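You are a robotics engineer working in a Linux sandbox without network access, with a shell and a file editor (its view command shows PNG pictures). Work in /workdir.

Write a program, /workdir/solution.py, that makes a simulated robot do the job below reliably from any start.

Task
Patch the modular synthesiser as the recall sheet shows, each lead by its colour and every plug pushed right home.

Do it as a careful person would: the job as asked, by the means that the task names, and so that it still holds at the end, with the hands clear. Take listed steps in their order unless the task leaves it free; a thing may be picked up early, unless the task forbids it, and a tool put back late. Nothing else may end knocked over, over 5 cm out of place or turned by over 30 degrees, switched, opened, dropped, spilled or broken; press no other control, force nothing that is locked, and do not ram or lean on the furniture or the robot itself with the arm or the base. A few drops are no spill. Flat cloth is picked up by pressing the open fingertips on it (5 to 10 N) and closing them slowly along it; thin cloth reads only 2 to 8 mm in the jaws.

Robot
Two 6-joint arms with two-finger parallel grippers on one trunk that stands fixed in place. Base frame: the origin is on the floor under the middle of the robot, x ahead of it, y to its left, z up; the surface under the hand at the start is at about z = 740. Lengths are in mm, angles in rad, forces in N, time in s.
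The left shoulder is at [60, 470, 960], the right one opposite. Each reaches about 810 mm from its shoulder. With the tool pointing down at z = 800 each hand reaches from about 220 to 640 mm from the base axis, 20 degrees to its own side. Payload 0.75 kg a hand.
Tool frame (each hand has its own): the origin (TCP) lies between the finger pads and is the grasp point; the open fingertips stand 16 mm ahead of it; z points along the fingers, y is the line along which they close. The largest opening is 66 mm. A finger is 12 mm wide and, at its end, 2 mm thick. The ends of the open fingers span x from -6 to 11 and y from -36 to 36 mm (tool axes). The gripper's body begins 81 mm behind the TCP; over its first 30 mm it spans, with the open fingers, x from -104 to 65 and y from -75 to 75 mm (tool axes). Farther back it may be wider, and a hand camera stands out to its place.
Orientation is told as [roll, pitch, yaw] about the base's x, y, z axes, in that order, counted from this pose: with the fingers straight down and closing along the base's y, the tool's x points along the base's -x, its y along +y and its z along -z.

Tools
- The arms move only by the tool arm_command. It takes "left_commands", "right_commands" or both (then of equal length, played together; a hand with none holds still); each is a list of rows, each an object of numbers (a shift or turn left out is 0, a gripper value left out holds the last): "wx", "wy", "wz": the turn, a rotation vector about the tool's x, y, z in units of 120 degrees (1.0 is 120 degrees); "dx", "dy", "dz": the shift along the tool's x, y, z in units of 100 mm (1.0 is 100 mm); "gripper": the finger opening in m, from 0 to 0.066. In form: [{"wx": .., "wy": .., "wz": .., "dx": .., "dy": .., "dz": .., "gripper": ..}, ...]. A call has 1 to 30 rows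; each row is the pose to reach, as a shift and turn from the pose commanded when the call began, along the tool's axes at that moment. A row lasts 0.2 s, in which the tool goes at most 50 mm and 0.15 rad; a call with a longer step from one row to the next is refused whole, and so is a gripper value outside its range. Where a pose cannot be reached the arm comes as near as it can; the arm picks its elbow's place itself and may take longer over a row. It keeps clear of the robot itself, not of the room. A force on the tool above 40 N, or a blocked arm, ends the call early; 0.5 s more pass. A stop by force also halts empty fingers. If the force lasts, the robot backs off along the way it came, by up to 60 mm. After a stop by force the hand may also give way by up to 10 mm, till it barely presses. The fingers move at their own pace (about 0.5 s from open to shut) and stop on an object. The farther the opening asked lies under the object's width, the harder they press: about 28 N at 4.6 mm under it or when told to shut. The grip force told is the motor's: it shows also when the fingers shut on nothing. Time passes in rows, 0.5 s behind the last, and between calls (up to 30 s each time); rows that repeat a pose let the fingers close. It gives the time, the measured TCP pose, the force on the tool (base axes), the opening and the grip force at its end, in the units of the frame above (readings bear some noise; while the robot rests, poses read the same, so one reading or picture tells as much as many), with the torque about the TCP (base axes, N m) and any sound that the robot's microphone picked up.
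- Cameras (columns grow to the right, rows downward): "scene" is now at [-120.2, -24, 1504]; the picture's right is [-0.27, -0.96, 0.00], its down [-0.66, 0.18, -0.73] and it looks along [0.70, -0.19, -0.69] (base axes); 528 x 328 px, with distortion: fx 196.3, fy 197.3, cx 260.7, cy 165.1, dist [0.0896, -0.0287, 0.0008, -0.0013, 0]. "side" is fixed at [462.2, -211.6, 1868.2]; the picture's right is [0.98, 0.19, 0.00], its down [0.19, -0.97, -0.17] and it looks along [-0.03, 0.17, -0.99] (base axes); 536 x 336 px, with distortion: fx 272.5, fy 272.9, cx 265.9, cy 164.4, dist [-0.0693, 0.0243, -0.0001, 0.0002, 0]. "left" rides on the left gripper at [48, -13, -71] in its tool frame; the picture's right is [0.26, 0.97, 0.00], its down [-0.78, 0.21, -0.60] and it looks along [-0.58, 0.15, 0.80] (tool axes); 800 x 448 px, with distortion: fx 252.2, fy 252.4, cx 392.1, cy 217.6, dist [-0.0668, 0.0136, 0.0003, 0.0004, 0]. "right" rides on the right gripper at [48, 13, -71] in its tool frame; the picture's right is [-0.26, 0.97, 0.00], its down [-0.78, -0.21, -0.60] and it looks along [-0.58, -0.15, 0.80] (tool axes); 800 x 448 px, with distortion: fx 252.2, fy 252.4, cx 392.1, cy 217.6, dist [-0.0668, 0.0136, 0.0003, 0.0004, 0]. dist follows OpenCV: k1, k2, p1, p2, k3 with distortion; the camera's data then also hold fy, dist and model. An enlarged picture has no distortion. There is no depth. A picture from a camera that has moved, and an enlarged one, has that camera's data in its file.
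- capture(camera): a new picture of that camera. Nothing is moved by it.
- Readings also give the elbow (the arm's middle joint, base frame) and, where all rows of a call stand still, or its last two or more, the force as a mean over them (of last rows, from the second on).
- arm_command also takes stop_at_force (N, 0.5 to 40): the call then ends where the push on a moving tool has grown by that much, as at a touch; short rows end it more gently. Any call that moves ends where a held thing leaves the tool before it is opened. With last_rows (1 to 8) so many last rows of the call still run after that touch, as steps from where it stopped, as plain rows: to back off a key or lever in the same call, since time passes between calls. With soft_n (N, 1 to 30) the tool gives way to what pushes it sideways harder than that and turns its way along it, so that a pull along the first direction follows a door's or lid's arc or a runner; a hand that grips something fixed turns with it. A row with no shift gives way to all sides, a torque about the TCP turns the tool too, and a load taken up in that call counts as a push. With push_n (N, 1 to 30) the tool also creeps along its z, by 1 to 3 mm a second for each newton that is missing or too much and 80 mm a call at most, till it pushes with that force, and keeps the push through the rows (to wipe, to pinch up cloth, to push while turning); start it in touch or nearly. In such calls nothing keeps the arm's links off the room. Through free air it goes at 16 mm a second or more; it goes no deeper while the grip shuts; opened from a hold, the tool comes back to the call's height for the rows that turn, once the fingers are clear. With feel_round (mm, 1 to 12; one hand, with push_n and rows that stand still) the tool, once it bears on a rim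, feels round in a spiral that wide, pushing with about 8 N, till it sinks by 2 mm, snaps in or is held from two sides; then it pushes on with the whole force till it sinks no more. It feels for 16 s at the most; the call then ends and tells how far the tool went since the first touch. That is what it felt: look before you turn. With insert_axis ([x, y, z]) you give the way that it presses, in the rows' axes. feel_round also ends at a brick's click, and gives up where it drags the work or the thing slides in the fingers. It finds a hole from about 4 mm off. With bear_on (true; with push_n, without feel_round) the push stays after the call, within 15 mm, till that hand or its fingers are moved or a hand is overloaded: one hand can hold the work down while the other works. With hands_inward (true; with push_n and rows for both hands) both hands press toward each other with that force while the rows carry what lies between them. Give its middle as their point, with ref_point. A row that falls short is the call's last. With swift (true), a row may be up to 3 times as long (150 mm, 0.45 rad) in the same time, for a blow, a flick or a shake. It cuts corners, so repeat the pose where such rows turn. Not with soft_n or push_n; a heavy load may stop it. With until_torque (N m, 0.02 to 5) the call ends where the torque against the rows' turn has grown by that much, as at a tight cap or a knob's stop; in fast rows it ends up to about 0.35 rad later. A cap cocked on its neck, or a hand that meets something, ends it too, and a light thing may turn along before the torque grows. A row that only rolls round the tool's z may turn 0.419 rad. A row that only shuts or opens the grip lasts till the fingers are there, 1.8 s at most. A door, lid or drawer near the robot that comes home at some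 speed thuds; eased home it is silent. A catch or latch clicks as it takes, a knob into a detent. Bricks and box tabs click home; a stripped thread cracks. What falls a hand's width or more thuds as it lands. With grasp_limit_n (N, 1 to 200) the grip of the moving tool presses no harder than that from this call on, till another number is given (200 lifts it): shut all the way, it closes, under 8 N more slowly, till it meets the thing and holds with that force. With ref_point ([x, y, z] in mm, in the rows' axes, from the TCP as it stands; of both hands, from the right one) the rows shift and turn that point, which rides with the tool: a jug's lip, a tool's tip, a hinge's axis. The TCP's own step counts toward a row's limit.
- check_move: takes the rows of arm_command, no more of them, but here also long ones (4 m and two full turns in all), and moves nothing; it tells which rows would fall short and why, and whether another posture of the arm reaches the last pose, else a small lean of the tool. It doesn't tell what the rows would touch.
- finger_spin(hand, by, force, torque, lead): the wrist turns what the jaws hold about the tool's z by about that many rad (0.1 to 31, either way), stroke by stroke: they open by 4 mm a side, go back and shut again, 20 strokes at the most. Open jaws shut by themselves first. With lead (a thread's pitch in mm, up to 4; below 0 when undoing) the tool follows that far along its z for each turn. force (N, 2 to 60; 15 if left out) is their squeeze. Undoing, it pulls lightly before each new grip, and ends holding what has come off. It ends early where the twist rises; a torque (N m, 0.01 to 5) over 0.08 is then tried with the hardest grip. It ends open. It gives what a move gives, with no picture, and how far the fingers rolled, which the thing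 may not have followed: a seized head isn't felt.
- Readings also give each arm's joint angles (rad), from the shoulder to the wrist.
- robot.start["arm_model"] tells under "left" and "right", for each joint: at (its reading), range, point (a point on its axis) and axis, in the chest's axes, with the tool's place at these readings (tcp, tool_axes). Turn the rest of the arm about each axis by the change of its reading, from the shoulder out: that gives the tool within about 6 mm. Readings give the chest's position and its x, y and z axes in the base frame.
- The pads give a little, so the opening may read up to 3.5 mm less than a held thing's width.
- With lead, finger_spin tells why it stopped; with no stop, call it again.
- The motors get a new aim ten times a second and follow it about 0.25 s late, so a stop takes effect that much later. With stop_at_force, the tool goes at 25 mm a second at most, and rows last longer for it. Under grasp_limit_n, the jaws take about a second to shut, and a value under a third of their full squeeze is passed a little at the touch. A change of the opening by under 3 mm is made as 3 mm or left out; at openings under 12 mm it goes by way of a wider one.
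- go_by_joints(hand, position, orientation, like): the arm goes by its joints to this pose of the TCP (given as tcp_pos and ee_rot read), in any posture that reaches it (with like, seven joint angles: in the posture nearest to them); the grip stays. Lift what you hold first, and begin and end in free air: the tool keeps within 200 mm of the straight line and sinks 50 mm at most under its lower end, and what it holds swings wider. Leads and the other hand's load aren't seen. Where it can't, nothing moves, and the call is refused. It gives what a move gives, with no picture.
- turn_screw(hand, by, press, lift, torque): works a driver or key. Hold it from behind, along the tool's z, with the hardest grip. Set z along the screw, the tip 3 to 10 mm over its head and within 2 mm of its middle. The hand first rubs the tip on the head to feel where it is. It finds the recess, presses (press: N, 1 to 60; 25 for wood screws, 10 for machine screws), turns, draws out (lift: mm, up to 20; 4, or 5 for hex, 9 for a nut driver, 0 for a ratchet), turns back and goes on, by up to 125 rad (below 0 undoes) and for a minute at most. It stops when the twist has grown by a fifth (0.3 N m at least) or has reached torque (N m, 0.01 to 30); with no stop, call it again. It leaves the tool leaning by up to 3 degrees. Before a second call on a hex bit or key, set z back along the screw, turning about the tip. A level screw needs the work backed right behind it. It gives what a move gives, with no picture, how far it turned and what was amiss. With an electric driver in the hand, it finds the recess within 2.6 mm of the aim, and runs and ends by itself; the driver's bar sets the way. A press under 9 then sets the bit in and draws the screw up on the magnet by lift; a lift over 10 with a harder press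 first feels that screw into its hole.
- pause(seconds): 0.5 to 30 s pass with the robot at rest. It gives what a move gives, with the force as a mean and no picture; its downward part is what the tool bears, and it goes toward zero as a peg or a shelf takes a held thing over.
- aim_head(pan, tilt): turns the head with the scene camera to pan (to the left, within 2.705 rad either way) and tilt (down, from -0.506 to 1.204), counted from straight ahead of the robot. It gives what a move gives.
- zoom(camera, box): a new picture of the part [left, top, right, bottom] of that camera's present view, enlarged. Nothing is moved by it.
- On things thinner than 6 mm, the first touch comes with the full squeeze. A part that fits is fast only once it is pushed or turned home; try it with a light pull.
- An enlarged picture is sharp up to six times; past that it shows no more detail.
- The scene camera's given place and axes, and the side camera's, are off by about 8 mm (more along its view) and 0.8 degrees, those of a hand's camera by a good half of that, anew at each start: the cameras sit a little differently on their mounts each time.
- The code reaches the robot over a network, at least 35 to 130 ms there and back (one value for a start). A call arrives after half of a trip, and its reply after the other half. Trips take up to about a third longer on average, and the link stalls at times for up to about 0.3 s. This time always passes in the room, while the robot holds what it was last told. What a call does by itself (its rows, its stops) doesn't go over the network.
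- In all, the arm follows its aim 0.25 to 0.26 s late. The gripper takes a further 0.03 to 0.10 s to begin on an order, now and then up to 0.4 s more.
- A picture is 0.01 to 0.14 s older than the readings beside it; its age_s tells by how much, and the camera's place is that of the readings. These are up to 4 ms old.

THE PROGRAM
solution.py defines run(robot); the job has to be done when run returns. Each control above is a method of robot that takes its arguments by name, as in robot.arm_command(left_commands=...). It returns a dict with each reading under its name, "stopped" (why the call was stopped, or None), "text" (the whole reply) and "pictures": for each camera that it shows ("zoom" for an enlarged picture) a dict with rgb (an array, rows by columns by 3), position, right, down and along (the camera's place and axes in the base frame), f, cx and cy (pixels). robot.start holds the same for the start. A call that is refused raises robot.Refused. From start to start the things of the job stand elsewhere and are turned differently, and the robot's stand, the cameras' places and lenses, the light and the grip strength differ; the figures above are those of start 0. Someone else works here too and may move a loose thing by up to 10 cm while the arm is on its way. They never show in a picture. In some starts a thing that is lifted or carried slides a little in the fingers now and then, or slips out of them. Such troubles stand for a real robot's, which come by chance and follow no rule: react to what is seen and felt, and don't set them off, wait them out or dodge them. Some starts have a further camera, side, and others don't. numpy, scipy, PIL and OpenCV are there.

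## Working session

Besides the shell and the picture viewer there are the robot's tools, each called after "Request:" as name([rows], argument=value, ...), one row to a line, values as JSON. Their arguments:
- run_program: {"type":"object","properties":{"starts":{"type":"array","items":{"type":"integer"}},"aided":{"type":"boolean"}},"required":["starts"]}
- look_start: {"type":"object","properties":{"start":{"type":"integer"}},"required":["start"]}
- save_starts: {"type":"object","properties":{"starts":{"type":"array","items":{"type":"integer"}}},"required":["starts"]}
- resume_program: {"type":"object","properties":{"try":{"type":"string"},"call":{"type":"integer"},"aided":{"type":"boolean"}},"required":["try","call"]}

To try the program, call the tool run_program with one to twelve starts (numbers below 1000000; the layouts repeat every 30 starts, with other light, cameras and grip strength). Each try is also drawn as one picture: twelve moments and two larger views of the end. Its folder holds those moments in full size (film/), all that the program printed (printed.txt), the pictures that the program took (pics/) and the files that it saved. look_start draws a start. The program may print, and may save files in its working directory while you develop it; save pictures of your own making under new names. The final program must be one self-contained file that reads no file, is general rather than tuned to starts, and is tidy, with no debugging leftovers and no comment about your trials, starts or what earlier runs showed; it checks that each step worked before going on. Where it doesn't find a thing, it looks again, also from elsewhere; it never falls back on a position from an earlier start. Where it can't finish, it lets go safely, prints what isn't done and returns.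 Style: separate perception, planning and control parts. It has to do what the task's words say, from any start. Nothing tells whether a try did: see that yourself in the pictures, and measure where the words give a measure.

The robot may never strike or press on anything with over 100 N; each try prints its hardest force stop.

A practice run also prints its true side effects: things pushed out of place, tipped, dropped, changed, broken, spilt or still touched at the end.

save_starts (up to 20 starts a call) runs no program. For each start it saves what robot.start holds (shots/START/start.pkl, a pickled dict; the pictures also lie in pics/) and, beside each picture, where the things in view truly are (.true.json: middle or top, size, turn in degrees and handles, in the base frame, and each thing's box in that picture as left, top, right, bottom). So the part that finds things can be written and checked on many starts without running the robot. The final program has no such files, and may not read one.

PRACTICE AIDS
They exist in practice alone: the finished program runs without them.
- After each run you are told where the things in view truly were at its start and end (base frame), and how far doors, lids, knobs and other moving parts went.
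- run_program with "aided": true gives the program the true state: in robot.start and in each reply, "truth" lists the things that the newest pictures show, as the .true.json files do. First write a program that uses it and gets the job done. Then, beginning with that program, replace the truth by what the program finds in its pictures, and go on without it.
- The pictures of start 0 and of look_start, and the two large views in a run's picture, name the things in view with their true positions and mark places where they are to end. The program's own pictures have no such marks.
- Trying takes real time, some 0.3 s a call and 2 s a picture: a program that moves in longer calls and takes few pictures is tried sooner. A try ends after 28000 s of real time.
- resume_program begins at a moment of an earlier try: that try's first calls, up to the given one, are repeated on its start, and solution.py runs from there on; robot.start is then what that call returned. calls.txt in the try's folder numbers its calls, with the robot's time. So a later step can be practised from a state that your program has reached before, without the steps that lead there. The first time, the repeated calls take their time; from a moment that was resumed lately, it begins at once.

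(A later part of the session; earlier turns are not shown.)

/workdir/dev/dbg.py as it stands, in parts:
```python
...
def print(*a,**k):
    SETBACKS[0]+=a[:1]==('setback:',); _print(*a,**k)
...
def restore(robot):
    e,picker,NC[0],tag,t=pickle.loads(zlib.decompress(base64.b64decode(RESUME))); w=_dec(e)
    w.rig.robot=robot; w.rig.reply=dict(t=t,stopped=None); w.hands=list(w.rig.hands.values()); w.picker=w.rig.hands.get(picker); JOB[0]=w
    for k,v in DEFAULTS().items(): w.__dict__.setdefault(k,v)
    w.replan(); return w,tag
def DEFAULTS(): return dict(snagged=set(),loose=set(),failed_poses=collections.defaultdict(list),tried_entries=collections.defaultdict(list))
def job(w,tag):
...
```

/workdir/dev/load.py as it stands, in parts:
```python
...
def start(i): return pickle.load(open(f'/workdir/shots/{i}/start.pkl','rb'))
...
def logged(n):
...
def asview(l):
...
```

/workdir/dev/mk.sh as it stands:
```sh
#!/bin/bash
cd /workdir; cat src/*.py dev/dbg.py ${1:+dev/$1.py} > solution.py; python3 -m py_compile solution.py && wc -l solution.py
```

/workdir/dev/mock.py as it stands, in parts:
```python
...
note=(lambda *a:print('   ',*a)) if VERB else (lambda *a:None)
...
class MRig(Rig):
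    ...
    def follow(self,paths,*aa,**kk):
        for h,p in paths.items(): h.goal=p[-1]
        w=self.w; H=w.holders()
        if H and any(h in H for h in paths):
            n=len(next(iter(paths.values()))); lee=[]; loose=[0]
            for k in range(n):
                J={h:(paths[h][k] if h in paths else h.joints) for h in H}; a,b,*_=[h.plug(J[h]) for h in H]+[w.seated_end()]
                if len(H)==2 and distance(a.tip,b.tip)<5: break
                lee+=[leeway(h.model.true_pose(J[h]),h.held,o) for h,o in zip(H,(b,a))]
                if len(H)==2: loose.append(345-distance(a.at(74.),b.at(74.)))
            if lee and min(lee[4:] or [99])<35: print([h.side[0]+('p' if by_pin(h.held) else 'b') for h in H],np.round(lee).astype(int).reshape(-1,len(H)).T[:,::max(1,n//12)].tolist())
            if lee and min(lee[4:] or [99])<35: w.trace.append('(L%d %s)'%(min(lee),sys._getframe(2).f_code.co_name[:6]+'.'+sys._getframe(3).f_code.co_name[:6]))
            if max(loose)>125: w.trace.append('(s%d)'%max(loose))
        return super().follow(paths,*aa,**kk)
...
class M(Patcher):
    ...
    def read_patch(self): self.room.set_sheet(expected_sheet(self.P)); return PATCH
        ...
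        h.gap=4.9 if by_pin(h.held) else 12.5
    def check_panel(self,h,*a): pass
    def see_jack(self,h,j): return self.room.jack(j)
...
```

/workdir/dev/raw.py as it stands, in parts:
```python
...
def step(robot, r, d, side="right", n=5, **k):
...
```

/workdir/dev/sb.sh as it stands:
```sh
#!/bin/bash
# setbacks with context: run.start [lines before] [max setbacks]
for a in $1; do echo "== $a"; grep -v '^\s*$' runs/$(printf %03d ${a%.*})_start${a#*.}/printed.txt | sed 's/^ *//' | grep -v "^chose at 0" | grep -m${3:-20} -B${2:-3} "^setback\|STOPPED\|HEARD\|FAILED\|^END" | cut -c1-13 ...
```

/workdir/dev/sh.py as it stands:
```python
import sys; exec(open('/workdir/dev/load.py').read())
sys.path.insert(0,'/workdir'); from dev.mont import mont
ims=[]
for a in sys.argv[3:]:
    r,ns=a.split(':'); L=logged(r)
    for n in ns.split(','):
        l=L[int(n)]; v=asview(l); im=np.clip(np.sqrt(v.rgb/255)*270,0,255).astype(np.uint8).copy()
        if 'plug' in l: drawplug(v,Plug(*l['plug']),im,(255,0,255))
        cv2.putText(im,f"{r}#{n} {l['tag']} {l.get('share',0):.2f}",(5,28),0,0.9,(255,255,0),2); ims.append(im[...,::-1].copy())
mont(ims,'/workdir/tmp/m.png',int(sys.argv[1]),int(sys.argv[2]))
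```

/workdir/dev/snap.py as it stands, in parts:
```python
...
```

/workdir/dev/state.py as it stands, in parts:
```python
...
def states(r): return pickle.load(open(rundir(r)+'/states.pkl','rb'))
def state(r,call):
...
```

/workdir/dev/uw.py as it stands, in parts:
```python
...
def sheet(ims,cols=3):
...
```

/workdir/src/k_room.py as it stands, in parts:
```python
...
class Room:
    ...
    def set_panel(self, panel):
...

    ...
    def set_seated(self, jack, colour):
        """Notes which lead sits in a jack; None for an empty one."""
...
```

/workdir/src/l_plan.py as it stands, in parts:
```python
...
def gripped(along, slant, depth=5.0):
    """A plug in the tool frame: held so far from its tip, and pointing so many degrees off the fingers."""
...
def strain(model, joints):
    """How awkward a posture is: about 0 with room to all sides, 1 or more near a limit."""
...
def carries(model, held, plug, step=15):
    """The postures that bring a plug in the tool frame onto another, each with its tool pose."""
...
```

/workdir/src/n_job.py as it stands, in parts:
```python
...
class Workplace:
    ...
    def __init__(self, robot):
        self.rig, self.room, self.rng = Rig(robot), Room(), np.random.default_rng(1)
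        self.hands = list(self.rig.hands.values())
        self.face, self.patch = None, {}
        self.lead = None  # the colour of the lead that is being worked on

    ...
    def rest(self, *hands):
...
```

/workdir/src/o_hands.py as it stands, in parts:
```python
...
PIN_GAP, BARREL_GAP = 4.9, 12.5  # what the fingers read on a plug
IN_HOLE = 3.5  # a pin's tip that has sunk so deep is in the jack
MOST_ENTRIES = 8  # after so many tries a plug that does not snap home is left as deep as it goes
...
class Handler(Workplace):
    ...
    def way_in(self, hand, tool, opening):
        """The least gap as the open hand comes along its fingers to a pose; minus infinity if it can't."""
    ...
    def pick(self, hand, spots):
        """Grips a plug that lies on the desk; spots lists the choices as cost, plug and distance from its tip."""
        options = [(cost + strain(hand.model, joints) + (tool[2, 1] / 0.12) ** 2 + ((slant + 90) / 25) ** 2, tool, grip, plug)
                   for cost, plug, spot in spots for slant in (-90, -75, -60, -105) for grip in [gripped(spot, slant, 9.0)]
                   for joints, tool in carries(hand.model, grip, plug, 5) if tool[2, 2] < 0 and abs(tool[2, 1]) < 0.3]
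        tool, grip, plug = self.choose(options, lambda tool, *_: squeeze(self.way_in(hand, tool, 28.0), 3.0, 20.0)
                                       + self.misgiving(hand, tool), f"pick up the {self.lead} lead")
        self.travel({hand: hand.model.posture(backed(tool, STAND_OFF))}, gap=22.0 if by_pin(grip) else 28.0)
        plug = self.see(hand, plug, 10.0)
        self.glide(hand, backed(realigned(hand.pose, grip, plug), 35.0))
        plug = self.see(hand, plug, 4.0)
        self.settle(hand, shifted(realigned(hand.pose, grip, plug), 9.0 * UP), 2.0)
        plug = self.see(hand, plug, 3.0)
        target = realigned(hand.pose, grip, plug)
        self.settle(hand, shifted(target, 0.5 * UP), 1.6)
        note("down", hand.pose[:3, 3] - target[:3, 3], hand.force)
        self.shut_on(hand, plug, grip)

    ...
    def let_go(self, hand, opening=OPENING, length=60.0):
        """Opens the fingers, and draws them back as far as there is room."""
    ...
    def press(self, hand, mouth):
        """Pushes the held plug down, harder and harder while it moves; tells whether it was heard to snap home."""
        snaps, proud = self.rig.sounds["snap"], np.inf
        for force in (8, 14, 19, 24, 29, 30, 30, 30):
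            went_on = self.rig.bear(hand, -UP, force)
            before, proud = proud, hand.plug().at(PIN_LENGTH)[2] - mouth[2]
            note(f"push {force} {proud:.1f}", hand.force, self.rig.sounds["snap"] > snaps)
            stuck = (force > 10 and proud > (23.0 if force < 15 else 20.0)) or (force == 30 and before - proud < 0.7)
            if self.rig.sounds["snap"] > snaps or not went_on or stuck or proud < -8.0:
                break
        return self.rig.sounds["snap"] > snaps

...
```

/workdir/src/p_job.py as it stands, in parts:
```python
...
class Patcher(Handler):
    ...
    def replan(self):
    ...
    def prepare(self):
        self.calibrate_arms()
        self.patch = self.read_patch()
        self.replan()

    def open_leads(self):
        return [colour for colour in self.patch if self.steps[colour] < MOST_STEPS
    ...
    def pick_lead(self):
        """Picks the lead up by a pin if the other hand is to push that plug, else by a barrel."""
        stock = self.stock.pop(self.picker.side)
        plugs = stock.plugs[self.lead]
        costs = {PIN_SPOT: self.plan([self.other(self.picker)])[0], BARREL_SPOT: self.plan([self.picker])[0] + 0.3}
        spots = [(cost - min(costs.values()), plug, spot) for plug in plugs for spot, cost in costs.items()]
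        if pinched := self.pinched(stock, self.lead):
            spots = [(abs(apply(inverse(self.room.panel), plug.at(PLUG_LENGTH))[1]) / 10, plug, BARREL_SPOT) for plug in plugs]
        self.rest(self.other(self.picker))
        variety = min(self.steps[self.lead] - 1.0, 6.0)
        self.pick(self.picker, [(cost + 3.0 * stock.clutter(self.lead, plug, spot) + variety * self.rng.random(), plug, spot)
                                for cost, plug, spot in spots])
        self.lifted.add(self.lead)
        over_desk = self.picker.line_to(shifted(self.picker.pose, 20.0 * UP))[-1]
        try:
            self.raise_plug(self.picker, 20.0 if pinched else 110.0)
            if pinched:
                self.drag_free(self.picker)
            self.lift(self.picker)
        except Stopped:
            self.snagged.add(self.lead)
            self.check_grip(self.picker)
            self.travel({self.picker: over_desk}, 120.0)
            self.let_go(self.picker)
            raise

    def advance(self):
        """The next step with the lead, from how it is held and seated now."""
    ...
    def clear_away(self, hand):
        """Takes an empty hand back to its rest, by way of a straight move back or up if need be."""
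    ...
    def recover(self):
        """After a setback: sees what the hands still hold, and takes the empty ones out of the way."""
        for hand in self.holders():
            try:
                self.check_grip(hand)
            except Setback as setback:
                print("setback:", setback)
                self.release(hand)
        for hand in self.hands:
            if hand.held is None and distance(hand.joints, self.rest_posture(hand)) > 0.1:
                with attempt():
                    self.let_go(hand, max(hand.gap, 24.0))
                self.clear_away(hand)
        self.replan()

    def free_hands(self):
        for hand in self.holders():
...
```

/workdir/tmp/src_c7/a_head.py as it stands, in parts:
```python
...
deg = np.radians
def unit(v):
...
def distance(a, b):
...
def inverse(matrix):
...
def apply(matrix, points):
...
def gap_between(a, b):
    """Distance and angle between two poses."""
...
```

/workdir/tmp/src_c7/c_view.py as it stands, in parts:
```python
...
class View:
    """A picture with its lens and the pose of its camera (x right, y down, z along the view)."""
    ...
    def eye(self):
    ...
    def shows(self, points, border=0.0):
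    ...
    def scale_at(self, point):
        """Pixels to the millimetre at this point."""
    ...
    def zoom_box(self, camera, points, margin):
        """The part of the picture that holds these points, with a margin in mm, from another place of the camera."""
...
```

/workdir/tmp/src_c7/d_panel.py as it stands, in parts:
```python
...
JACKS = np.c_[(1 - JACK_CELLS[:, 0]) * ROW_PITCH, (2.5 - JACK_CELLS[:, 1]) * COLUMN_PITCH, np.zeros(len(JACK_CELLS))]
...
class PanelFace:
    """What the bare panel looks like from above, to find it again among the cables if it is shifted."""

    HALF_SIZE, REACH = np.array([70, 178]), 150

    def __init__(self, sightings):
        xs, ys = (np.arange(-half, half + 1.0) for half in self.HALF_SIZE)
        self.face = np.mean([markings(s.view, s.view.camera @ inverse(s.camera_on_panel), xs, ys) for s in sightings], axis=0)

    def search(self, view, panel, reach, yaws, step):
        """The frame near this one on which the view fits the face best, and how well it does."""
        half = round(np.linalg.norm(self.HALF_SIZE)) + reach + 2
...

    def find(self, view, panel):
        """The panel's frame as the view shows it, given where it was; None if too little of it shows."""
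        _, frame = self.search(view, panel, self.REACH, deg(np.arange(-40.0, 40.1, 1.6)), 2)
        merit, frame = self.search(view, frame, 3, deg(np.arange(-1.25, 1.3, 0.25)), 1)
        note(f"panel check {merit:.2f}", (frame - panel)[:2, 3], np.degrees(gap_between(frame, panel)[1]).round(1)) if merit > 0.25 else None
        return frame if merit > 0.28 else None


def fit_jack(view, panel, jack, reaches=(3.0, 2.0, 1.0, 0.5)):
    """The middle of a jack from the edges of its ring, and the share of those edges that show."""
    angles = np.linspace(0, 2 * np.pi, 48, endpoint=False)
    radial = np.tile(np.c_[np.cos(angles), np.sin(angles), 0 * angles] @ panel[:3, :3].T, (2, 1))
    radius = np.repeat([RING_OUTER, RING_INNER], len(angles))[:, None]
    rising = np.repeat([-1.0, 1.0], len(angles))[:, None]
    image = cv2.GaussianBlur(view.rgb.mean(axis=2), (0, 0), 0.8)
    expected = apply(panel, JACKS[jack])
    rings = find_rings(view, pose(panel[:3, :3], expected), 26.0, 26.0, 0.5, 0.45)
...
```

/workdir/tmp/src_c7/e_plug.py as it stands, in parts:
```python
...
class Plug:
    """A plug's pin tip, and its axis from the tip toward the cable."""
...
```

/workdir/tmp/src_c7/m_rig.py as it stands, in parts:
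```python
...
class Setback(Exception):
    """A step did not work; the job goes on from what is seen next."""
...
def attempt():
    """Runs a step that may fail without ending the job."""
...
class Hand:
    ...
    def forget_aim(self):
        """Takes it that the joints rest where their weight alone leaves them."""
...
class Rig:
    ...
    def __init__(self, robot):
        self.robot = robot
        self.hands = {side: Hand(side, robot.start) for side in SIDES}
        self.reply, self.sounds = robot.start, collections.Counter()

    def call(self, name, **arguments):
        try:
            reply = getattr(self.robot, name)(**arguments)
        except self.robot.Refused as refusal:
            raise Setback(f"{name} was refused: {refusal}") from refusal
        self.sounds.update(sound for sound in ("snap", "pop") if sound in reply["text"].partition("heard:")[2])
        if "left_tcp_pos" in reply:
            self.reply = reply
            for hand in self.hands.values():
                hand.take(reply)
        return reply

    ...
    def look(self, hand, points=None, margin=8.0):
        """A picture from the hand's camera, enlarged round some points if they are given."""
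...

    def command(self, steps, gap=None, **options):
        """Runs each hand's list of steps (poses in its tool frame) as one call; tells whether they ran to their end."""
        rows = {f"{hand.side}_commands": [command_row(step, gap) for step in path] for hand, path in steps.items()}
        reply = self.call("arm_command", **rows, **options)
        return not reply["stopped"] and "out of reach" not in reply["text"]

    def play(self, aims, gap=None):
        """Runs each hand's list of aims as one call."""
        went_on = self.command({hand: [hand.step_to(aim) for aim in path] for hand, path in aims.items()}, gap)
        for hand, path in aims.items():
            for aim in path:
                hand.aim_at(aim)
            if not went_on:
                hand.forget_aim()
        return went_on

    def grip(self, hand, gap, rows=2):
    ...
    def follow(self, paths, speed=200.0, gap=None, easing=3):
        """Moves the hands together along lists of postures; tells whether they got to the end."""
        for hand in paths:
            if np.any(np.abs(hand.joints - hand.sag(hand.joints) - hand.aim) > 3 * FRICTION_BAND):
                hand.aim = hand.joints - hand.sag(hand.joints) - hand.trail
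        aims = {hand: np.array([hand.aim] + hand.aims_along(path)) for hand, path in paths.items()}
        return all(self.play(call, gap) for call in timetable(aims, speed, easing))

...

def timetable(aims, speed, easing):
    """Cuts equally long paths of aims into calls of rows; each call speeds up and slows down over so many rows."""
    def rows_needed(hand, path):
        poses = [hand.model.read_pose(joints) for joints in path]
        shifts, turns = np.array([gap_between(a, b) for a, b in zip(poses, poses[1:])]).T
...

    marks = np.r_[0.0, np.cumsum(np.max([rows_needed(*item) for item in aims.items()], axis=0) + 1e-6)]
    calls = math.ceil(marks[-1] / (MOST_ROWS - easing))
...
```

```bash
cd /workdir && cat > tmp/a.py <<'E'
exec(open("/workdir/dev/state.py").read())
for r in sys.argv[1:]:
    w=state(r,100); L=[l for l in logged(r) if l['tag']=='snap' and l['cam']=='scene']; P=w.room.panel; out=[]
    for l in L[:9]:
        v=asview(l); t=time.time()
        _,f=w.face.search(v,P,220,deg(np.arange(-40.0,40.1,1.6)),2); m,f=w.face.search(v,f,3,deg(np.arange(-1.25,1.3,0.25)),1)
        d=inverse(P)@f; out.append(f"{l['what'][:3]} {m:.2f}({d[0,3]:.0f},{d[1,3]:.0f},{np.degrees(np.arctan2(d[1,0],d[0,0])):.0f})")
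    print(r,f'{v.scale_at(P[:3,3]):.2f}',*out,flush=True)
E
(python3 tmp/a.py 49.47 49.48 49.49 49.50 49.51 49.52 > tmp/o1.txt 2>&1 &) ; python3 tmp/a.py 49.53 49.54 49.55 49.56 49.57 49.59; sleep 8; cat tmp/o1.txt
```

```text
49.53 0.69 yel 0.77(14,3,-0) gre 0.72(14,3,-0) whi 0.68(14,3,-0) red 0.65(14,3,-0) blu 0.54(14,3,-0) set 0.55(14,3,-0) pur 0.52(14,3,-0) end 0.52(14,3,-0)
49.54 0.67 gre 0.76(6,4,1) yel 0.69(7,4,0) set 0.42(7,4,0) whi 0.63(7,4,0) red 0.59(7,4,0) blu 0.56(7,4,0) pur 0.54(7,4,0) end 0.54(7,4,0)
49.55 0.67 gre 0.65(7,-0,1) set 0.65(7,-0,1) yel 0.65(7,-0,1) set 0.65(7,-0,1) yel 0.65(7,-0,1) set 0.65(7,-0,1) yel 0.65(7,-0,1) set 0.65(7,-0,1) yel 0.65(7,-0,1)
49.56 0.67 gre 0.83(-17,15,0) yel 0.80(-17,15,0) set 0.52(-17,15,0) set 0.54(-17,15,0) set 0.53(-17,14,-0) whi 0.76(-17,14,-0) red 0.73(-17,14,0) blu 0.70(-17,14,0) set 0.51(-61,-10,-7)
49.57 0.67 gre 0.44(9,26,0) set 0.38(9,26,1) set 0.36(9,26,1) whi 0.37(9,26,1) red 0.31(9,26,1) set 0.29(9,26,1) pur 0.27(9,27,1) blu 0.21(7,194,1) set 0.23(7,194,1)
49.59 0.67 gre 0.68(-2,22,1) yel 0.63(-2,22,1) whi 0.58(-2,22,0) red 0.53(-2,22,0) blu 0.46(-2,23,0) pur 0.43(-2,23,0) end 0.43(-2,23,0)
49.47 0.68 yel 0.68(-11,-13,-0) gre 0.69(-50,141,14) set 0.53(-49,140,14) set 0.52(-49,140,14) set 0.52(-49,140,14) set 0.56(-49,140,14) whi 0.65(-50,141,14) set 0.63(-50,141,14) set 0.65(-50,141,14)
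49.48 0.68 yel 0.41(12,8,1) gre 0.39(12,8,1) whi 0.35(12,7,1) set 0.34(12,7,1) set 0.33(10,7,1) red 0.33(10,7,1) blu 0.30(10,7,1) pur 0.29(10,8,1) end 0.28(10,8,1)
49.49 0.67 gre 0.84(-10,-0,1) yel 0.78(-9,0,1) whi 0.69(-9,0,1) red 0.68(-9,0,1) pur 0.64(-9,0,1) blu 0.62(-9,0,1) end 0.62(-9,0,1)
49.50 0.67 gre 0.70(-4,-13,0) yel 0.66(-4,-13,0) whi 0.64(-4,-13,0) set 0.62(-4,-13,0) red 0.61(-4,-13,0) set 0.31(21,0,-9) set 0.14(83,105,-9) set 0.18(21,0,-9) set 0.31(64,-5,-9)
49.51 0.67 gre 0.78(-7,-5,-1) yel 0.76(-7,-5,-1) whi 0.73(-7,-5,-1) red 0.70(-7,-5,-1) blu 0.64(-7,-5,-1) pur 0.62(-7,-5,-1) end 0.62(-7,-5,-1)
49.52 0.67 gre 0.71(-13,1,0) yel 0.63(-13,1,0) whi 0.60(-13,1,0) red 0.56(-13,1,0) blu 0.50(-13,1,0) pur 0.47(-12,1,-0) end 0.48(-12,1,-0)
```

```bash
cd /workdir && python3 dev/snap.py 3 520 49.57:1200 49.48:1200 49.50:800,860,900,1000; dev/sb.sh 49.50 2
```

```text
== 49.50
grip#138 right 10.0 0.83|holds at 44.4 slant 54.8 [ 0.1 15.2] 12.2|setback: the right hand got a poor grip on the red plug
holds at 14.9 slant -113.9 [0.1 7.7] 4.7|fit#175 0.81 [-3.1 -6.4 -0. ] 0.4|setback: the right hand can't reach [ 312.  -11. 1413.]
fit#187 0.43 [ 35.7  70.7 -89.7] 15.1|fit#188 0.17 [-10.8   1.9  11.9] 4.2|setback: the blue plug was not seen to hang still
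fit#194 0.41 [ 2.4 37.  34.7] 28.8|fit#195 0.38 [36.3 15.7 23.3] 12.4|setback: the blue plug was not seen to hang still
fit#201 0.40 [ 18.9 -52.2 -78.4] 27.2|fit#202 0.56 [-108.4  -22.9   56.1] 34.4|setback: the blue plug was not seen to hang still
panel check 0.40 [25.8 13.8] 9.6|>draw_out blue left 3 t=958 c=600|setback: the synthesiser has been shifted
holds at 60.2 slant 17.6 [ 0.3 -5.9] 12.2|panel check 0.33 [-33.4 -56.4] 4.3|setback: the synthesiser has been shifted
standing purple 0.77 [-1.3  2.8  2.9] [ 1.2 -3.7]|inspected {4: [3.3], 10: [2.8], 2: [3.2], 0: [3.4], 1: [-1.0], 6: [3.8], 7: [4.2], 9: [2.6], 3: [4.2], 13: [3.9], 11: [3.3], 12: [|END 1270.9 []|
```

View /workdir/tmp/m.png

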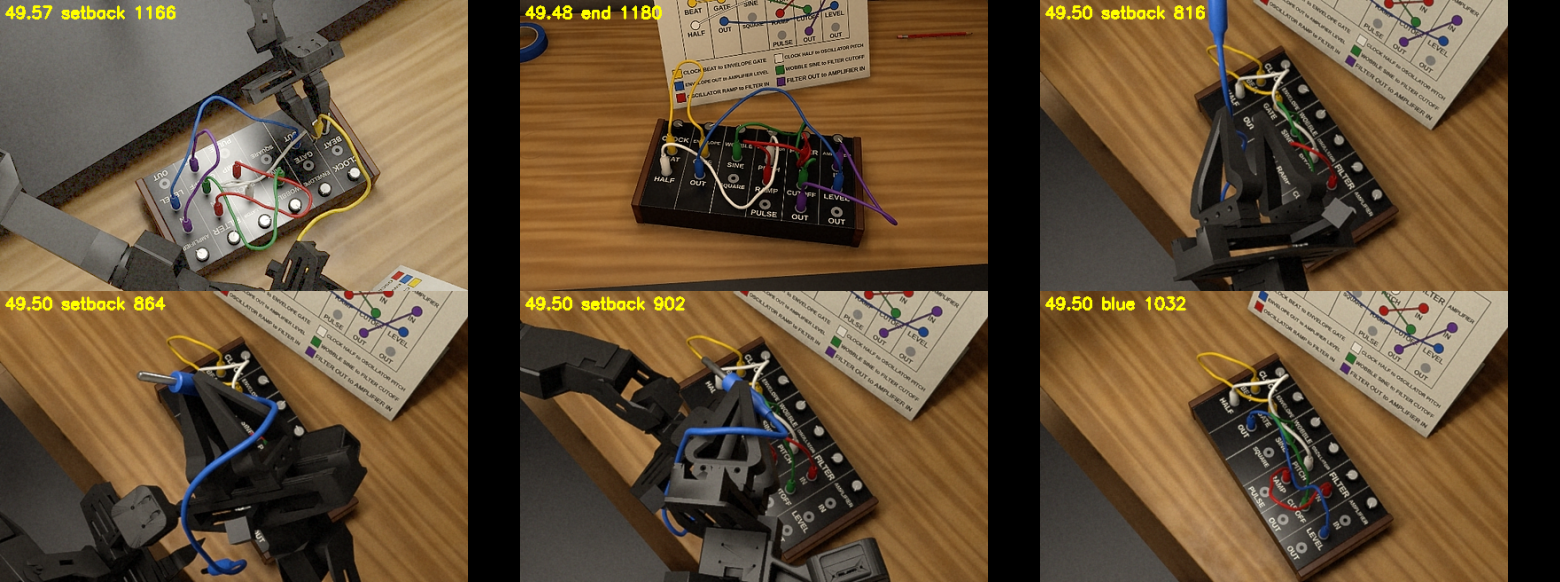

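```bash
cd /workdir && grep -m6 "lying\|panel \[" runs/049_start55/printed.txt | cut -c1-330; python3 - <<'E'
import pickle
L=pickle.load(open('runs/049_start55/log.pkl','rb'))
print([(i,l['side'],round(l['t'])) for i,l in enumerate(L) if l['tag']=='survey'][:8])
E
python3 dev/sh.py 2 780 49.55:14,15; grep -c "no posture" runs/049_start55/printed.txt; grep "^setback" runs/049_start55/printed.txt | sort | uniq -c
```

```text
  panel [ 445.  -110.6  800. ] 0.03884405843544343 0.6500887689419864
  lying left {'blue': [[488, 102, 747], [492, 146, 747]], 'red': [[595, 372, 747], [570, 335, 747]], 'yellow': [[675, 101, 747], [672, 146, 747]]} {'blue': 0.0, 'red': 0.0, 'yellow': 0.0}
  lying right {'white': [[550, -450, 748], [550, -405, 748]], 'green': [[445, -334, 746], [444, -379, 747]], 'purple': [[605, -500, 747], [604, -545, 747]]} {'white': 0.0, 'green': 0.0, 'purple': 0.0}
  lying right {'white': [[550, -405, 748], [550, -449, 749]], 'purple': [[605, -499, 748], [606, -544, 748]]} {'white': 0.0, 'purple': 0.0}
  lying left {'yellow': [[677, 100, 746], [673, 145, 747]], 'blue': [[491, 147, 747], [488, 102, 747]], 'red': [[596, 372, 747], [570, 336, 747]]} {'yellow': 0.0, 'blue': 0.0, 'red': 0.0}
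  lying right {'white': [[549, -405, 748], [550, -449, 749]], 'purple': [[605, -499, 748], [606, -544, 748]]} {'white': 0.0, 'purple': 0.0}
[(14, 'left', 80), (15, 'left', 83), (16, 'right', 88), (17, 'right', 92), (50, 'right', 247), (51, 'right', 250), (56, 'left', 256), (57, 'left', 259)]
7
      4 setback: FILTER IN does not show where it should
      7 setback: no posture was found to pick up the yellow lead
      1 setback: the left hand got a poor grip on the purple plug
      1 setback: the red plug did not go home in FILTER IN
      1 setback: the red plug has slid in the fingers
      1 setback: the yellow plug is not where the left hand looked for it
```

View /workdir/tmp/m.png

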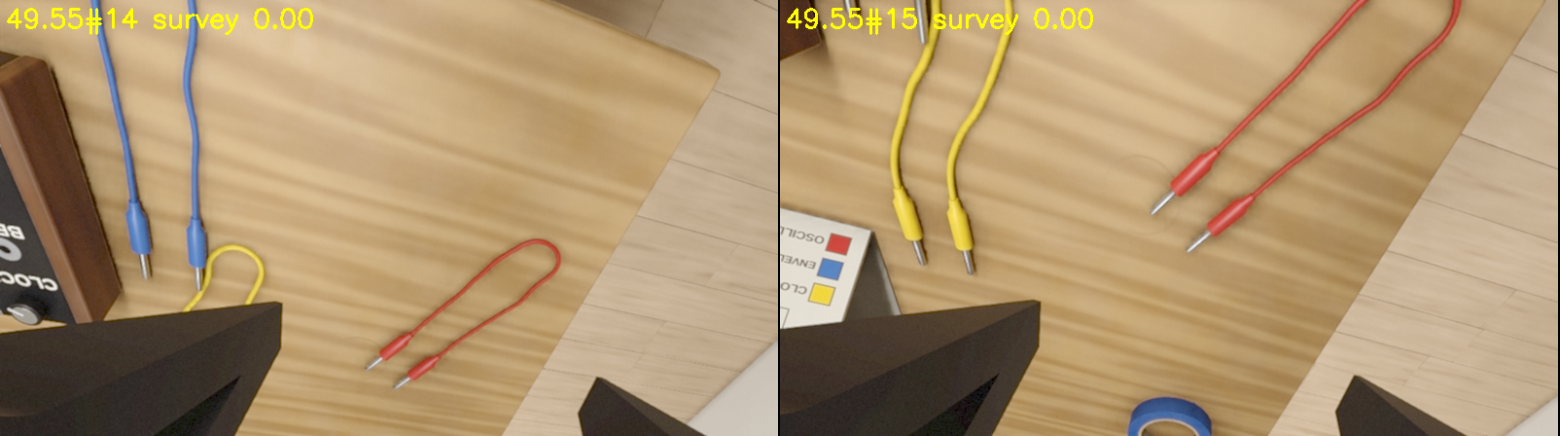

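```bash
cd /workdir && grep "lying left" runs/049_start55/printed.txt | tail -1 | cut -c1-200; grep -B6 -m1 "yellow plug is not" runs/049_start55/printed.txt | cut -c1-100; cat > tmp/a.py <<'E'
exec(open("/workdir/dev/state.py").read())
S=states('49.55'); w=state('49.55',max(k[0] for k in S)); w.lead='yellow'; h=w.hands[0]; h.held=None; w.room.set_seated(None,None)
print(w.room.sheet[:3,3],h.model.low,h.model.high)
for tip in ([734,152],[738,106],[760,150]):
  plug=Plug(np.r_[tip,747.],unit([-1,-0.05,0]))
  for spot in (14,51):
    out=[]
    for slant in (-75,-60,-52,-45,-38,38,45,60):
        g=gripped(spot,slant,9.0)
        r=[(round(float(tool[2,1]),2),round(float(w.way_in(h,tool,28.0)),0) if w.way_in(h,tool,28.0)>-999 else None) for j,tool in carries(h.model,g,plug,5) if tool[2,2]<0 and abs(tool[2,1])<0.45]
        r=[x for x in r if x[1] is not None]
        if r: out.append(f'{slant}:{min(r,key=lambda x:abs(x[0]))}{max(r,key=lambda x:x[1])}')
    print(tip,spot,*out)
E
python3 tmp/a.py
```

```text
  lying left {'yellow': [[676, 101, 747], [673, 145, 747]]} {'yellow': 0.0}
  lying right {'white': [[549, -405, 748], [550, -449, 748]], 'purple': [[606, -544, 748], [605, -49
>patch_lead yellow t=320 c=218
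  plan yellow [('right', 0), ('right', 2)]
  >pick yellow left t=323 c=219
    chose at 7.38
    fit#84 0.53 [ 9.5 -7.6 -7.7] 35.8
setback: the yellow plug is not where the left hand looked for it
[ 778.62 -148.16  881.16] [-3.05 -1.82  0.03 -3.05 -1.83 -3.05] [3.05 1.22 3.11 3.05 2.2  3.05]
[734, 152] 14
[734, 152] 51 -38:(-0.34, 4.0)(-0.34, 4.0) 38:(0.34, -10.0)(0.34, -10.0)
[738, 106] 14
[738, 106] 51
[760, 150] 14
[760, 150] 51
```

```bash
cd /workdir && sed -i 's/(\[734,152\],\[738,106\],\[760,150\])/([718,148],[721,103])/; s/(14,51)/(14,51,58)/' tmp/a.py && python3 tmp/a.py; python3 dev/sh.py 2 600 49.55:84; ls shots | tr '\n' ' '; python3 - <<'E'
import json,glob,numpy as np
for s in range(30):
    far=[]
    for f in glob.glob(f'/workdir/shots/{s}/pics/*.true.json'):
        J=json.load(open(f)); J=J if isinstance(J,list) else J.get('things',J)
        for t in J:
            if 'plug' in t['name']:
                p=np.array(t.get('middle') or t.get('top')); far.append((round(min(np.hypot(p[0]-60,p[1]-470),np.hypot(p[0]-60,p[1]+470))),t['name'][:12],p[:2].round().tolist()))
    if far and max(far)[0]>620: print(s,max(far))
E
```

```text
[ 778.62 -148.16  881.16] [-3.05 -1.82  0.03 -3.05 -1.83 -3.05] [3.05 1.22 3.11 3.05 2.2  3.05]
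[718, 148] 14
[718, 148] 51 -60:(-0.34, 20.0)(-0.34, 20.0) -52:(-0.26, 18.0)(-0.26, 18.0) -45:(-0.17, 15.0)(-0.17, 15.0) -38:(-0.17, 9.0)(-0.17, 9.0) 38:(0.17, -8.0)(0.17, -8.0) 45:(0.17, 10.0)(0.17, 10.0) 60:(0.34, 20.0)(0.34, 20.0)
[718, 148] 58 -60:(-0.26, 23.0)(-0.26, 23.0) -52:(-0.17, 20.0)(-0.17, 20.0) -45:(-0.09, 17.0)(-0.09, 17.0) -38:(-0.09, 9.0)(-0.09, 9.0) 38:(0.09, -7.0)(0.09, -7.0) 45:(0.09, 11.0)(0.09, 11.0) 60:(0.26, 23.0)(0.26, 23.0)
[721, 103] 14
[721, 103] 51
[721, 103] 58
0 1 10 11 12 13 14 15 16 17 18 19 2 20 21 22 23 24 25 26 27 28 29 3 4 5 6 7 8 9 Traceback (most recent call last):
  File "<stdin>", line 8, in <module>
IndexError: too many indices for array: array is 0-dimensional, but 1 were indexed
```

View /workdir/tmp/m.png

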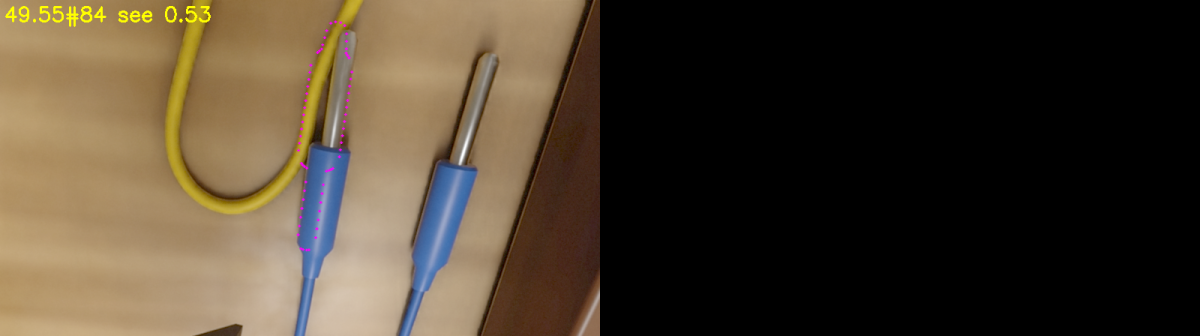

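```bash
cd /workdir && ls shots/25/pics; head -c 500 $(ls shots/25/pics/*scene*.true.json); cat dev/last.sh; ls dev
```

```text
000_left.json
000_left.png
000_left.true.json
000_right.json
000_right.png
000_right.true.json
000_scene.json
000_scene.png
000_scene.true.json
000_side.json
000_side.png
000_side.true.json
{"time_s": 0.0, "things": [{"name": "yellow patch lead", "centre": [571.0, 152.0, 743.0], "corners": [[654.0, 147.0, 746.0], [504.0, 199.0, 742.0], [493.0, 177.0, 742.0], [657.0, 102.0, 746.0]], "top_z": 746.0, "box": [199, 77, 258, 120]}, {"name": "yellow patch plug", "centre": [689.0, 149.0, 747.0], "size": [14.0, 14.0, 75.0], "yaw": 94.0, "tilt": 90, "foot_top_z": [737.0, 756.0], "box": [242, 55, 256, 78]}, {"name": "yellow patch plug", "centre": [693.0, 104.0, 747.0], "size": [14.0, 14.0, 75#!/bin/bash
# prints the newest try's log; draws its pictures with a given tag
cd /workdir; d=$(ls -d runs/* | tail -1); cut -c1-160 $d/printed.txt | grep -v "^ *$" | grep -v "chose at"
[ -n "$1" ] && python3 - <<F
exec(open("/workdir/dev/load.py").read())
r='$d'[5:].replace('_start','.'); L=logged(r)
import os; os.system(f'python3 dev/sh.py ${2:-3} ${3:-460} {r}:'+','.join(str(n) for n,l in enumerate(L) if l['tag']=='$1'))
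F
true
an9.py
balls.py
cam.py
colstat.py
dbg.py
desk.py
ed.py
ex10.py
ex11.py
ex12.py
ex13.py
ex14.py
ex15.py
ex16.py
ex17.py
ex18.py
ex19.py
ex2.py
ex20.py
ex21.py
ex22.py
ex23.py
ex24.py
ex3.py
ex4.py
ex5.py
ex6.py
ex7.py
ex8.py
ex9.py
face.py
fitchk.py
forces.py
kin.py
last.sh
lg.sh
lm.py
load.py
mk.sh
mock.py
mont.py
overlap.py
pan0.py
presses.py
prof.py
raw.py
recal0.py
rel.py
res.py
resid.py
ring.py
ring2.py
sb.sh
sh.py
snap.py
snaps.py
state.py
t1.py
takes.py
uw.py
winding.py
```

```bash
cd /workdir && cat > tmp/e.py <<'E'
from dev.ed import *
cut('d_panel','    def find(self, view, panel):','def fit_jack(','''    def find(self, view, panel):
        """The panel's frame as the view shows it, given where it was; None if too little of it shows."""
        fits = []
        for reach, most_yaw in ((10, 1.6), (self.REACH, 40.0)):
            _, frame = self.search(view, panel, reach, deg(np.arange(-most_yaw, most_yaw + 0.1, 1.6)), 2)
            fits.append(self.search(view, frame, 3, deg(np.arange(-1.25, 1.3, 0.25)), 1))
        (near_merit, near), (far_merit, far) = fits
        note(f"panel check {near_merit:.2f}", (near - panel)[:2, 3], *([f"{far_merit:.2f}", (far - panel)[:2, 3], np.degrees(gap_between(far, panel)[1]).round(1)] if far_merit > near_merit + 0.02 else [])) if far_merit > 0.2 else None
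        if far_merit > max(near_merit + 0.1, 0.33):  # the jacks' rows and columns look alike, so a shift has to be plain
            return far
        return near if near_merit > 0.25 else None


''')
sub('d_panel','np.array([70, 178]), 150','np.array([70, 178]), 200')
sub('m_rig','''    def command(self, steps''','''    def look_from_head(self, points, margin):
        """A picture from the scene camera, enlarged round some points."""
        lens = View(self.robot.start["pictures"]["scene"])
        return View(self.call("zoom", camera="scene", box=lens.zoom_box(lens.told, points, margin))["pictures"]["zoom"])

    def command(self, steps''')
cut('n_job','    def check_panel(self',None,'''    def panel_from_head(self):
        view = self.rig.look_from_head(apply(self.room.panel, JACKS), 140.0)
        view.camera = self.head_error @ view.told
        return self.face.find(view, self.room.panel)

    def calibrate_head(self):
        """Learns how far off the scene camera sees the panel, so that it can keep watch on it."""
        self.rest(*self.hands)
        self.head_error = np.eye(4)
        seen = self.panel_from_head()
        self.head_error = None if seen is None else self.room.panel @ inverse(seen)

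    def check_panel(self, hand=None, within=9.0):
        """The panel as a hand's camera shows it, or else the scene camera; a shifted one is noted and breaks off the step."""
        def check(panel, within):
            if panel is not None and distance(apply(panel, JACKS), apply(self.room.panel, JACKS)).mean() > within:
                self.room.set_panel(panel)
                raise Setback("the synthesiser has been shifted")
            return panel

        from_head = None if self.head_error is None else check(self.panel_from_head(), 9.0)
        from_hand = None if hand is None else check(self.face.find(self.rig.look(hand), self.room.panel), within)
        return from_head if from_hand is None else from_hand


''')
sub('n_job','self.face, self.patch = None, {}','self.face, self.head_error, self.patch = None, None, {}')
sub('p_job','''        self.patch = self.read_patch()
        self.replan()''','''        patch = self.read_patch()
        self.calibrate_head()
        self.patch = patch
        self.replan()''')
sub('p_job','''            self.let_go(self.picker)
            raise
''','''            self.let_go(self.picker)
            raise
        self.check_panel()
''')
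sub('p_job','''                self.clear_away(hand)
        self.replan()''','''                self.clear_away(hand)
        with attempt():
            self.check_panel()
        self.replan()''')
# pace
sub('m_rig','''        self.reply, self.sounds = robot.start, collections.Counter()
''','''        self.reply, self.snaps = robot.start, 0
        self.caution = 1  # so many times slower the arms move; it grows each time that they run into something
''')
sub('m_rig','''        self.sounds.update(sound for sound in ("snap", "pop") if sound in reply["text"].partition("heard:")[2])
''','''        self.snaps += "snap" in reply["text"].partition("heard:")[2]
''')
sub('m_rig','''            if not went_on:
                hand.forget_aim()
''','''            if not went_on:
                hand.forget_aim()
        self.caution = min(self.caution + ("passed its limit" in (self.reply["stopped"] or "")), 4)
''')
sub('m_rig','timetable(aims, speed, easing))','timetable(aims, speed, easing, self.caution))')
sub('m_rig','def timetable(aims, speed, easing):','def timetable(aims, speed, easing, caution=1):')
sub('m_rig','marks = np.r_[0.0, np.cumsum(','marks = caution * np.r_[0.0, np.cumsum(')
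sub('o_hands','self.rig.sounds["snap"]','self.rig.snaps',10)
sub('o_hands','''        options = [(cost + strain(hand.model, joints) + (tool[2, 1] / 0.12) ** 2 + ((slant + 90) / 25) ** 2, tool, grip, plug)
                   for cost, plug, spot in spots for slant in (-90, -75, -60, -105) for grip''','''        options = [(cost + strain(hand.model, joints) + (tool[2, 1] / 0.12) ** 2 + leaning, tool, grip, plug)
                   for cost, plug, spot in spots for slant, leaning in PICK_SLANTS.items() for grip''')
sub('o_hands','''IN_HOLE =''','''PICK_SLANTS = {-90: 0.0, -75: 0.4, -105: 0.4, -60: 1.4, -48: 3.0, -120: 3.0, 90: 4.0, 70: 4.5, 51: 6.0}  # and their costs
IN_HOLE =''')
sub('dev/dbg.py','def DEFAULTS(): return dict(','def DEFAULTS(): return dict(head_error=None,')
sub('dev/dbg.py',"    w.replan(); return w,tag","    w.rig.__dict__.setdefault('snaps',0); w.rig.__dict__.setdefault('caution',1)\n    w.replan(); return w,tag")
sub('dev/mock.py','def check_panel(self,h,*a): pass','def check_panel(self,*a): pass\n    def calibrate_head(self): pass')
sub('dev/mock.py','        if len(H)==2 and distance','        if len(H)==2 and distance')
E
python3 tmp/e.py; grep -n "reply\b" src/m_rig.py | head -20; cat dev/mk.sh; python3 dev/mock.py 6 7
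```

```text
37:    def take(self, reply):
38:        self.joints = np.delete(np.array(reply[f"{self.side}_joint angles"], float), 2)
39:        self.read = told_pose(reply, self.side)
40:        self.gap = reply[f"{self.side}_finger_gap"]
41:        self.force = np.array(reply.get(f"{self.side}_mean force") or reply[f"{self.side}_contact_force"], float)
100:        self.reply, self.snaps = robot.start, 0
105:            reply = getattr(self.robot, name)(**arguments)
108:        self.snaps += "snap" in reply["text"].partition("heard:")[2]
109:        if "left_tcp_pos" in reply:
110:            self.reply = reply
112:                hand.take(reply)
113:        return reply
121:            reply = self.call("capture", camera=hand.side)
123:            reply = self.call("zoom", camera=hand.side, box=hand.model.lens.zoom_box(hand.pose @ hand.model.mount, points, margin))
124:        view = View(next(iter(reply["pictures"].values())))
139:        reply = self.call("arm_command", **rows, **options)
140:        return not reply["stopped"] and "out of reach" not in reply["text"]
150:        self.caution = min(self.caution + ("passed its limit" in (self.reply["stopped"] or "")), 4)
#!/bin/bash
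cd /workdir; cat src/*.py dev/dbg.py ${1:+dev/$1.py} > solution.py; python3 -m py_compile solution.py && wc -l solution.py
6 [358. -66.]  g:hhtLR y:tRhR w:ht[hold the 3.16]LR r:tRhR b:tRhR p:ht(s137)LR 12 616s cpu 63
```

```bash
cd /workdir && python3 - <<'E'
from dev.ed import *
sub('p_job','''        patch = self.read_patch()
        self.calibrate_head()
        self.patch = patch
''','''        self.calibrate_head()
        self.patch = self.read_patch()
''')
E
dev/mk.sh
```

```text
2595 solution.py
```

Request:
run_program(starts=[77,85,86,80,73,98,99,102,88,62,70,60])

```text
start 77: the program ran to its end; ended at 1315 s after 758 calls; force stops 0; side effects: none; picture: runs/050_start77/film.png
truly, at the start (base frame, mm): yellow patch lead middle [313.0, 339.0, 743.0]; yellow patch plug middle [440.0, 357.0, 747.0], turned 91.0 degrees; yellow patch plug middle [439.0, 312.0, 747.0], turned 88.0 degrees; white patch lead middle [292.0, -329.0, 743.0]; white patch plug middle [418.0, -308.0, 747.0], turned 89.0 degrees; white patch plug middle [417.0, -353.0, 747.0], turned 89.0 degrees; blue patch lead middle [363.0, 259.0, 743.0]; blue patch plug middle [491.0, 272.0, 747.0], turned 86.0 degrees; blue patch plug middle [487.0, 227.0, 747.0], turned 86.0 degrees; green patch lead middle [307.0, -251.0, 743.0]; green patch plug middle [429.0, -215.0, 747.0], turned 96.0 degrees; green patch plug middle [434.0, -259.0, 747.0], turned 96.0 degrees; red patch lead middle [420.0, 399.0, 743.0]; red patch plug middle [542.0, 379.0, 747.0], turned 78.0 degrees; red patch plug middle [533.0, 335.0, 747.0], turned 78.0 degrees; purple patch lead middle [317.0, -439.0, 743.0]
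truly, at the end (base frame, mm): yellow patch lead middle [391.0, 125.0, 922.0]; yellow patch plug middle [403.0, 142.0, 808.0], turned 135.0 degrees; yellow patch plug middle [397.0, 87.0, 808.0], turned 81.0 degrees; white patch lead middle [371.0, 52.0, 908.0]; white patch plug middle [360.0, 147.0, 808.0], turned -67.0 degrees; white patch plug middle [384.0, -25.0, 808.0], turned -85.0 degrees; blue patch lead middle [362.0, -13.0, 914.0]; blue patch plug middle [329.0, -131.0, 808.0], turned -83.0 degrees; blue patch plug middle [354.0, 91.0, 808.0], turned 110.0 degrees; green patch lead middle [342.0, -28.0, 828.0]; green patch plug middle [390.0, 31.0, 808.0], turned -112.0 degrees; green patch plug middle [336.0, -76.0, 808.0], turned -24.0 degrees; red patch lead middle [351.0, -33.0, 930.0]; red patch plug middle [342.0, -20.0, 808.0], turned 62.0 degrees; red patch plug middle [378.0, -80.0, 808.0], turned 33.0 degrees; purple patch lead middle [357.0, -83.0, 903.0]
9: [2.4], 3: [4.4], 13: [2.2], 11: [3.8], 12: [2.9]} {}
END 1314.3 []
                                                                                                                                                                                                                                                                                                                                                                                                                                                                                                                                                                                                                                                                                                                                                                                                                                                                                                                                                                                                                                                                                                                                                                                                                                                                                                                                                                                     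                                                                                                                                                                                                                                                                                                                                                                                                                                                                                                                                                                                                                                                                                                                                                                                                                                                                                                                                                                                                                                                                                                           
seated 12 t 1314.3 real 2250

start 85: the program ran to its end; ended at 1280 s after 793 calls; force stops 0; side effects: modular white lead b is still touched; picture: runs/050_start85/film.png
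truly, at the start (base frame, mm): yellow patch lead middle [571.0, 152.0, 743.0]; yellow patch plug middle [689.0, 149.0, 747.0], turned 94.0 degrees; yellow patch plug middle [693.0, 104.0, 747.0], turned 94.0 degrees; white patch lead middle [444.0, -426.0, 743.0]; white patch plug middle [570.0, -402.0, 747.0], turned 91.0 degrees; white patch plug middle [570.0, -447.0, 747.0], turned 91.0 degrees; blue patch lead middle [380.0, 133.0, 743.0]; blue patch plug middle [507.0, 147.0, 747.0], turned 86.0 degrees; blue patch plug middle [504.0, 102.0, 747.0], turned 86.0 degrees; green patch lead middle [338.0, -352.0, 743.0]; green patch plug middle [465.0, -332.0, 747.0], turned 89.0 degrees; green patch plug middle [464.0, -377.0, 747.0], turned 89.0 degrees; red patch lead middle [491.0, 421.0, 743.0]; red patch plug middle [608.0, 371.0, 747.0], turned 57.0 degrees; red patch plug middle [584.0, 333.0, 747.0], turned 57.0 degrees; purple patch lead middle [501.0, -522.0, 743.0]
truly, at the end (base frame, mm): yellow patch lead middle [464.0, -10.0, 911.0]; yellow patch plug middle [494.0, -29.0, 808.0], turned -94.0 degrees; yellow patch plug middle [495.0, 28.0, 808.0], turned 150.0 degrees; white patch lead middle [462.0, -28.0, 973.0]; white patch plug middle [452.0, 28.0, 808.0], turned 5.0 degrees; white patch plug middle [494.0, -139.0, 929.0], turned 12.0 degrees; blue patch lead middle [380.0, 133.0, 743.0]; blue patch plug middle [507.0, 147.0, 747.0], turned 86.0 degrees; blue patch plug middle [504.0, 102.0, 747.0], turned 86.0 degrees; green patch lead middle [485.0, -156.0, 833.0]; green patch plug middle [449.0, -196.0, 808.0], turned -44.0 degrees; green patch plug middle [493.0, -85.0, 808.0], turned -10.0 degrees; red patch lead middle [491.0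, 421.0, 743.0]; red patch plug middle [608.0, 371.0, 747.0], turned 57.0 degrees; red patch plug middle [584.0, 333.0, 747.0], turned 57.0 degrees; purple patch lead middle [501.0, -522.0, 743.0]
ny setbacks') ['run:2589', 'job:2586', 'work:2486', 'patch_lead:2434']
                                                                                                                                                                                                                                                                                                                                                                                                                                                                                                                                                                                                                                                                                                                                                                                                                                                                                                                                                                                                                                                                                                                                                                                                                                                                                                                                                                                                                                                                                                                                                                                                                                                                                                                                                                                                                                                                                                                                                                                                                                                                                                                                                                                                                    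                                                                                                                                                                                                                                                                            
seated 5 t 1278.3 real 2131

start 86: the program ran to its end; ended at 1633 s after 1081 calls; force stops 0; side effects: none; picture: runs/050_start86/film.png
truly, at the start (base frame, mm): yellow patch lead middle [331.0, 175.0, 743.0]; yellow patch plug middle [456.0, 204.0, 747.0], turned 93.0 degrees; yellow patch plug middle [458.0, 159.0, 747.0], turned 93.0 degrees; white patch lead middle [367.0, -481.0, 743.0]; white patch plug middle [492.0, -457.0, 747.0], turned 90.0 degrees; white patch plug middle [492.0, -502.0, 747.0], turned 90.0 degrees; blue patch lead middle [429.0, 103.0, 743.0]; blue patch plug middle [554.0, 130.0, 747.0], turned 92.0 degrees; blue patch plug middle [556.0, 85.0, 747.0], turned 92.0 degrees; green patch lead middle [367.0, -396.0, 743.0]; green patch plug middle [492.0, -372.0, 747.0], turned 90.0 degrees; green patch plug middle [492.0, -417.0, 747.0], turned 90.0 degrees; red patch lead middle [467.0, 243.0, 743.0]; red patch plug middle [589.0, 281.0, 747.0], turned 97.0 degrees; red patch plug middle [595.0, 237.0, 747.0], turned 97.0 degrees; purple patch lead middle [346.0, -552.0, 743.0]
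truly, at the end (base frame, mm): yellow patch lead middle [433.0, -33.0, 933.0]; yellow patch plug middle [441.0, -7.0, 808.0], turned 158.0 degrees; yellow patch plug middle [434.0, -63.0, 808.0], turned -60.0 degrees; white patch lead middle [390.0, -88.0, 844.0]; white patch plug middle [421.0, -174.0, 808.0], turned -60.0 degrees; white patch plug middle [398.0, -2.0, 808.0], turned -75.0 degrees; blue patch lead middle [382.0, -177.0, 871.0]; blue patch plug middle [392.0, -58.0, 808.0], turned 177.0 degrees; blue patch plug middle [365.0, -280.0, 808.0], turned 145.0 degrees; green patch lead middle [358.0, -158.0, 836.0]; green patch plug middle [372.0, -225.0, 808.0], turned -52.0 degrees; green patch plug middle [428.0, -119.0, 808.0], turned -56.0 degrees; red patch lead middle [352.0, -242.0, 847.0]; red patch plug middle [415.0, -230.0, 808.0], turned 32.0 degrees; red patch plug middle [378.0, -169.0, 808.0], turned 141.0 degrees; purple patch lead middle [348.0, -275.0, 923.0]
.5], 13: [2.3], 11: [2.8], 12: [1.3]} {13: np.int64(0)}
END 1632.7 []
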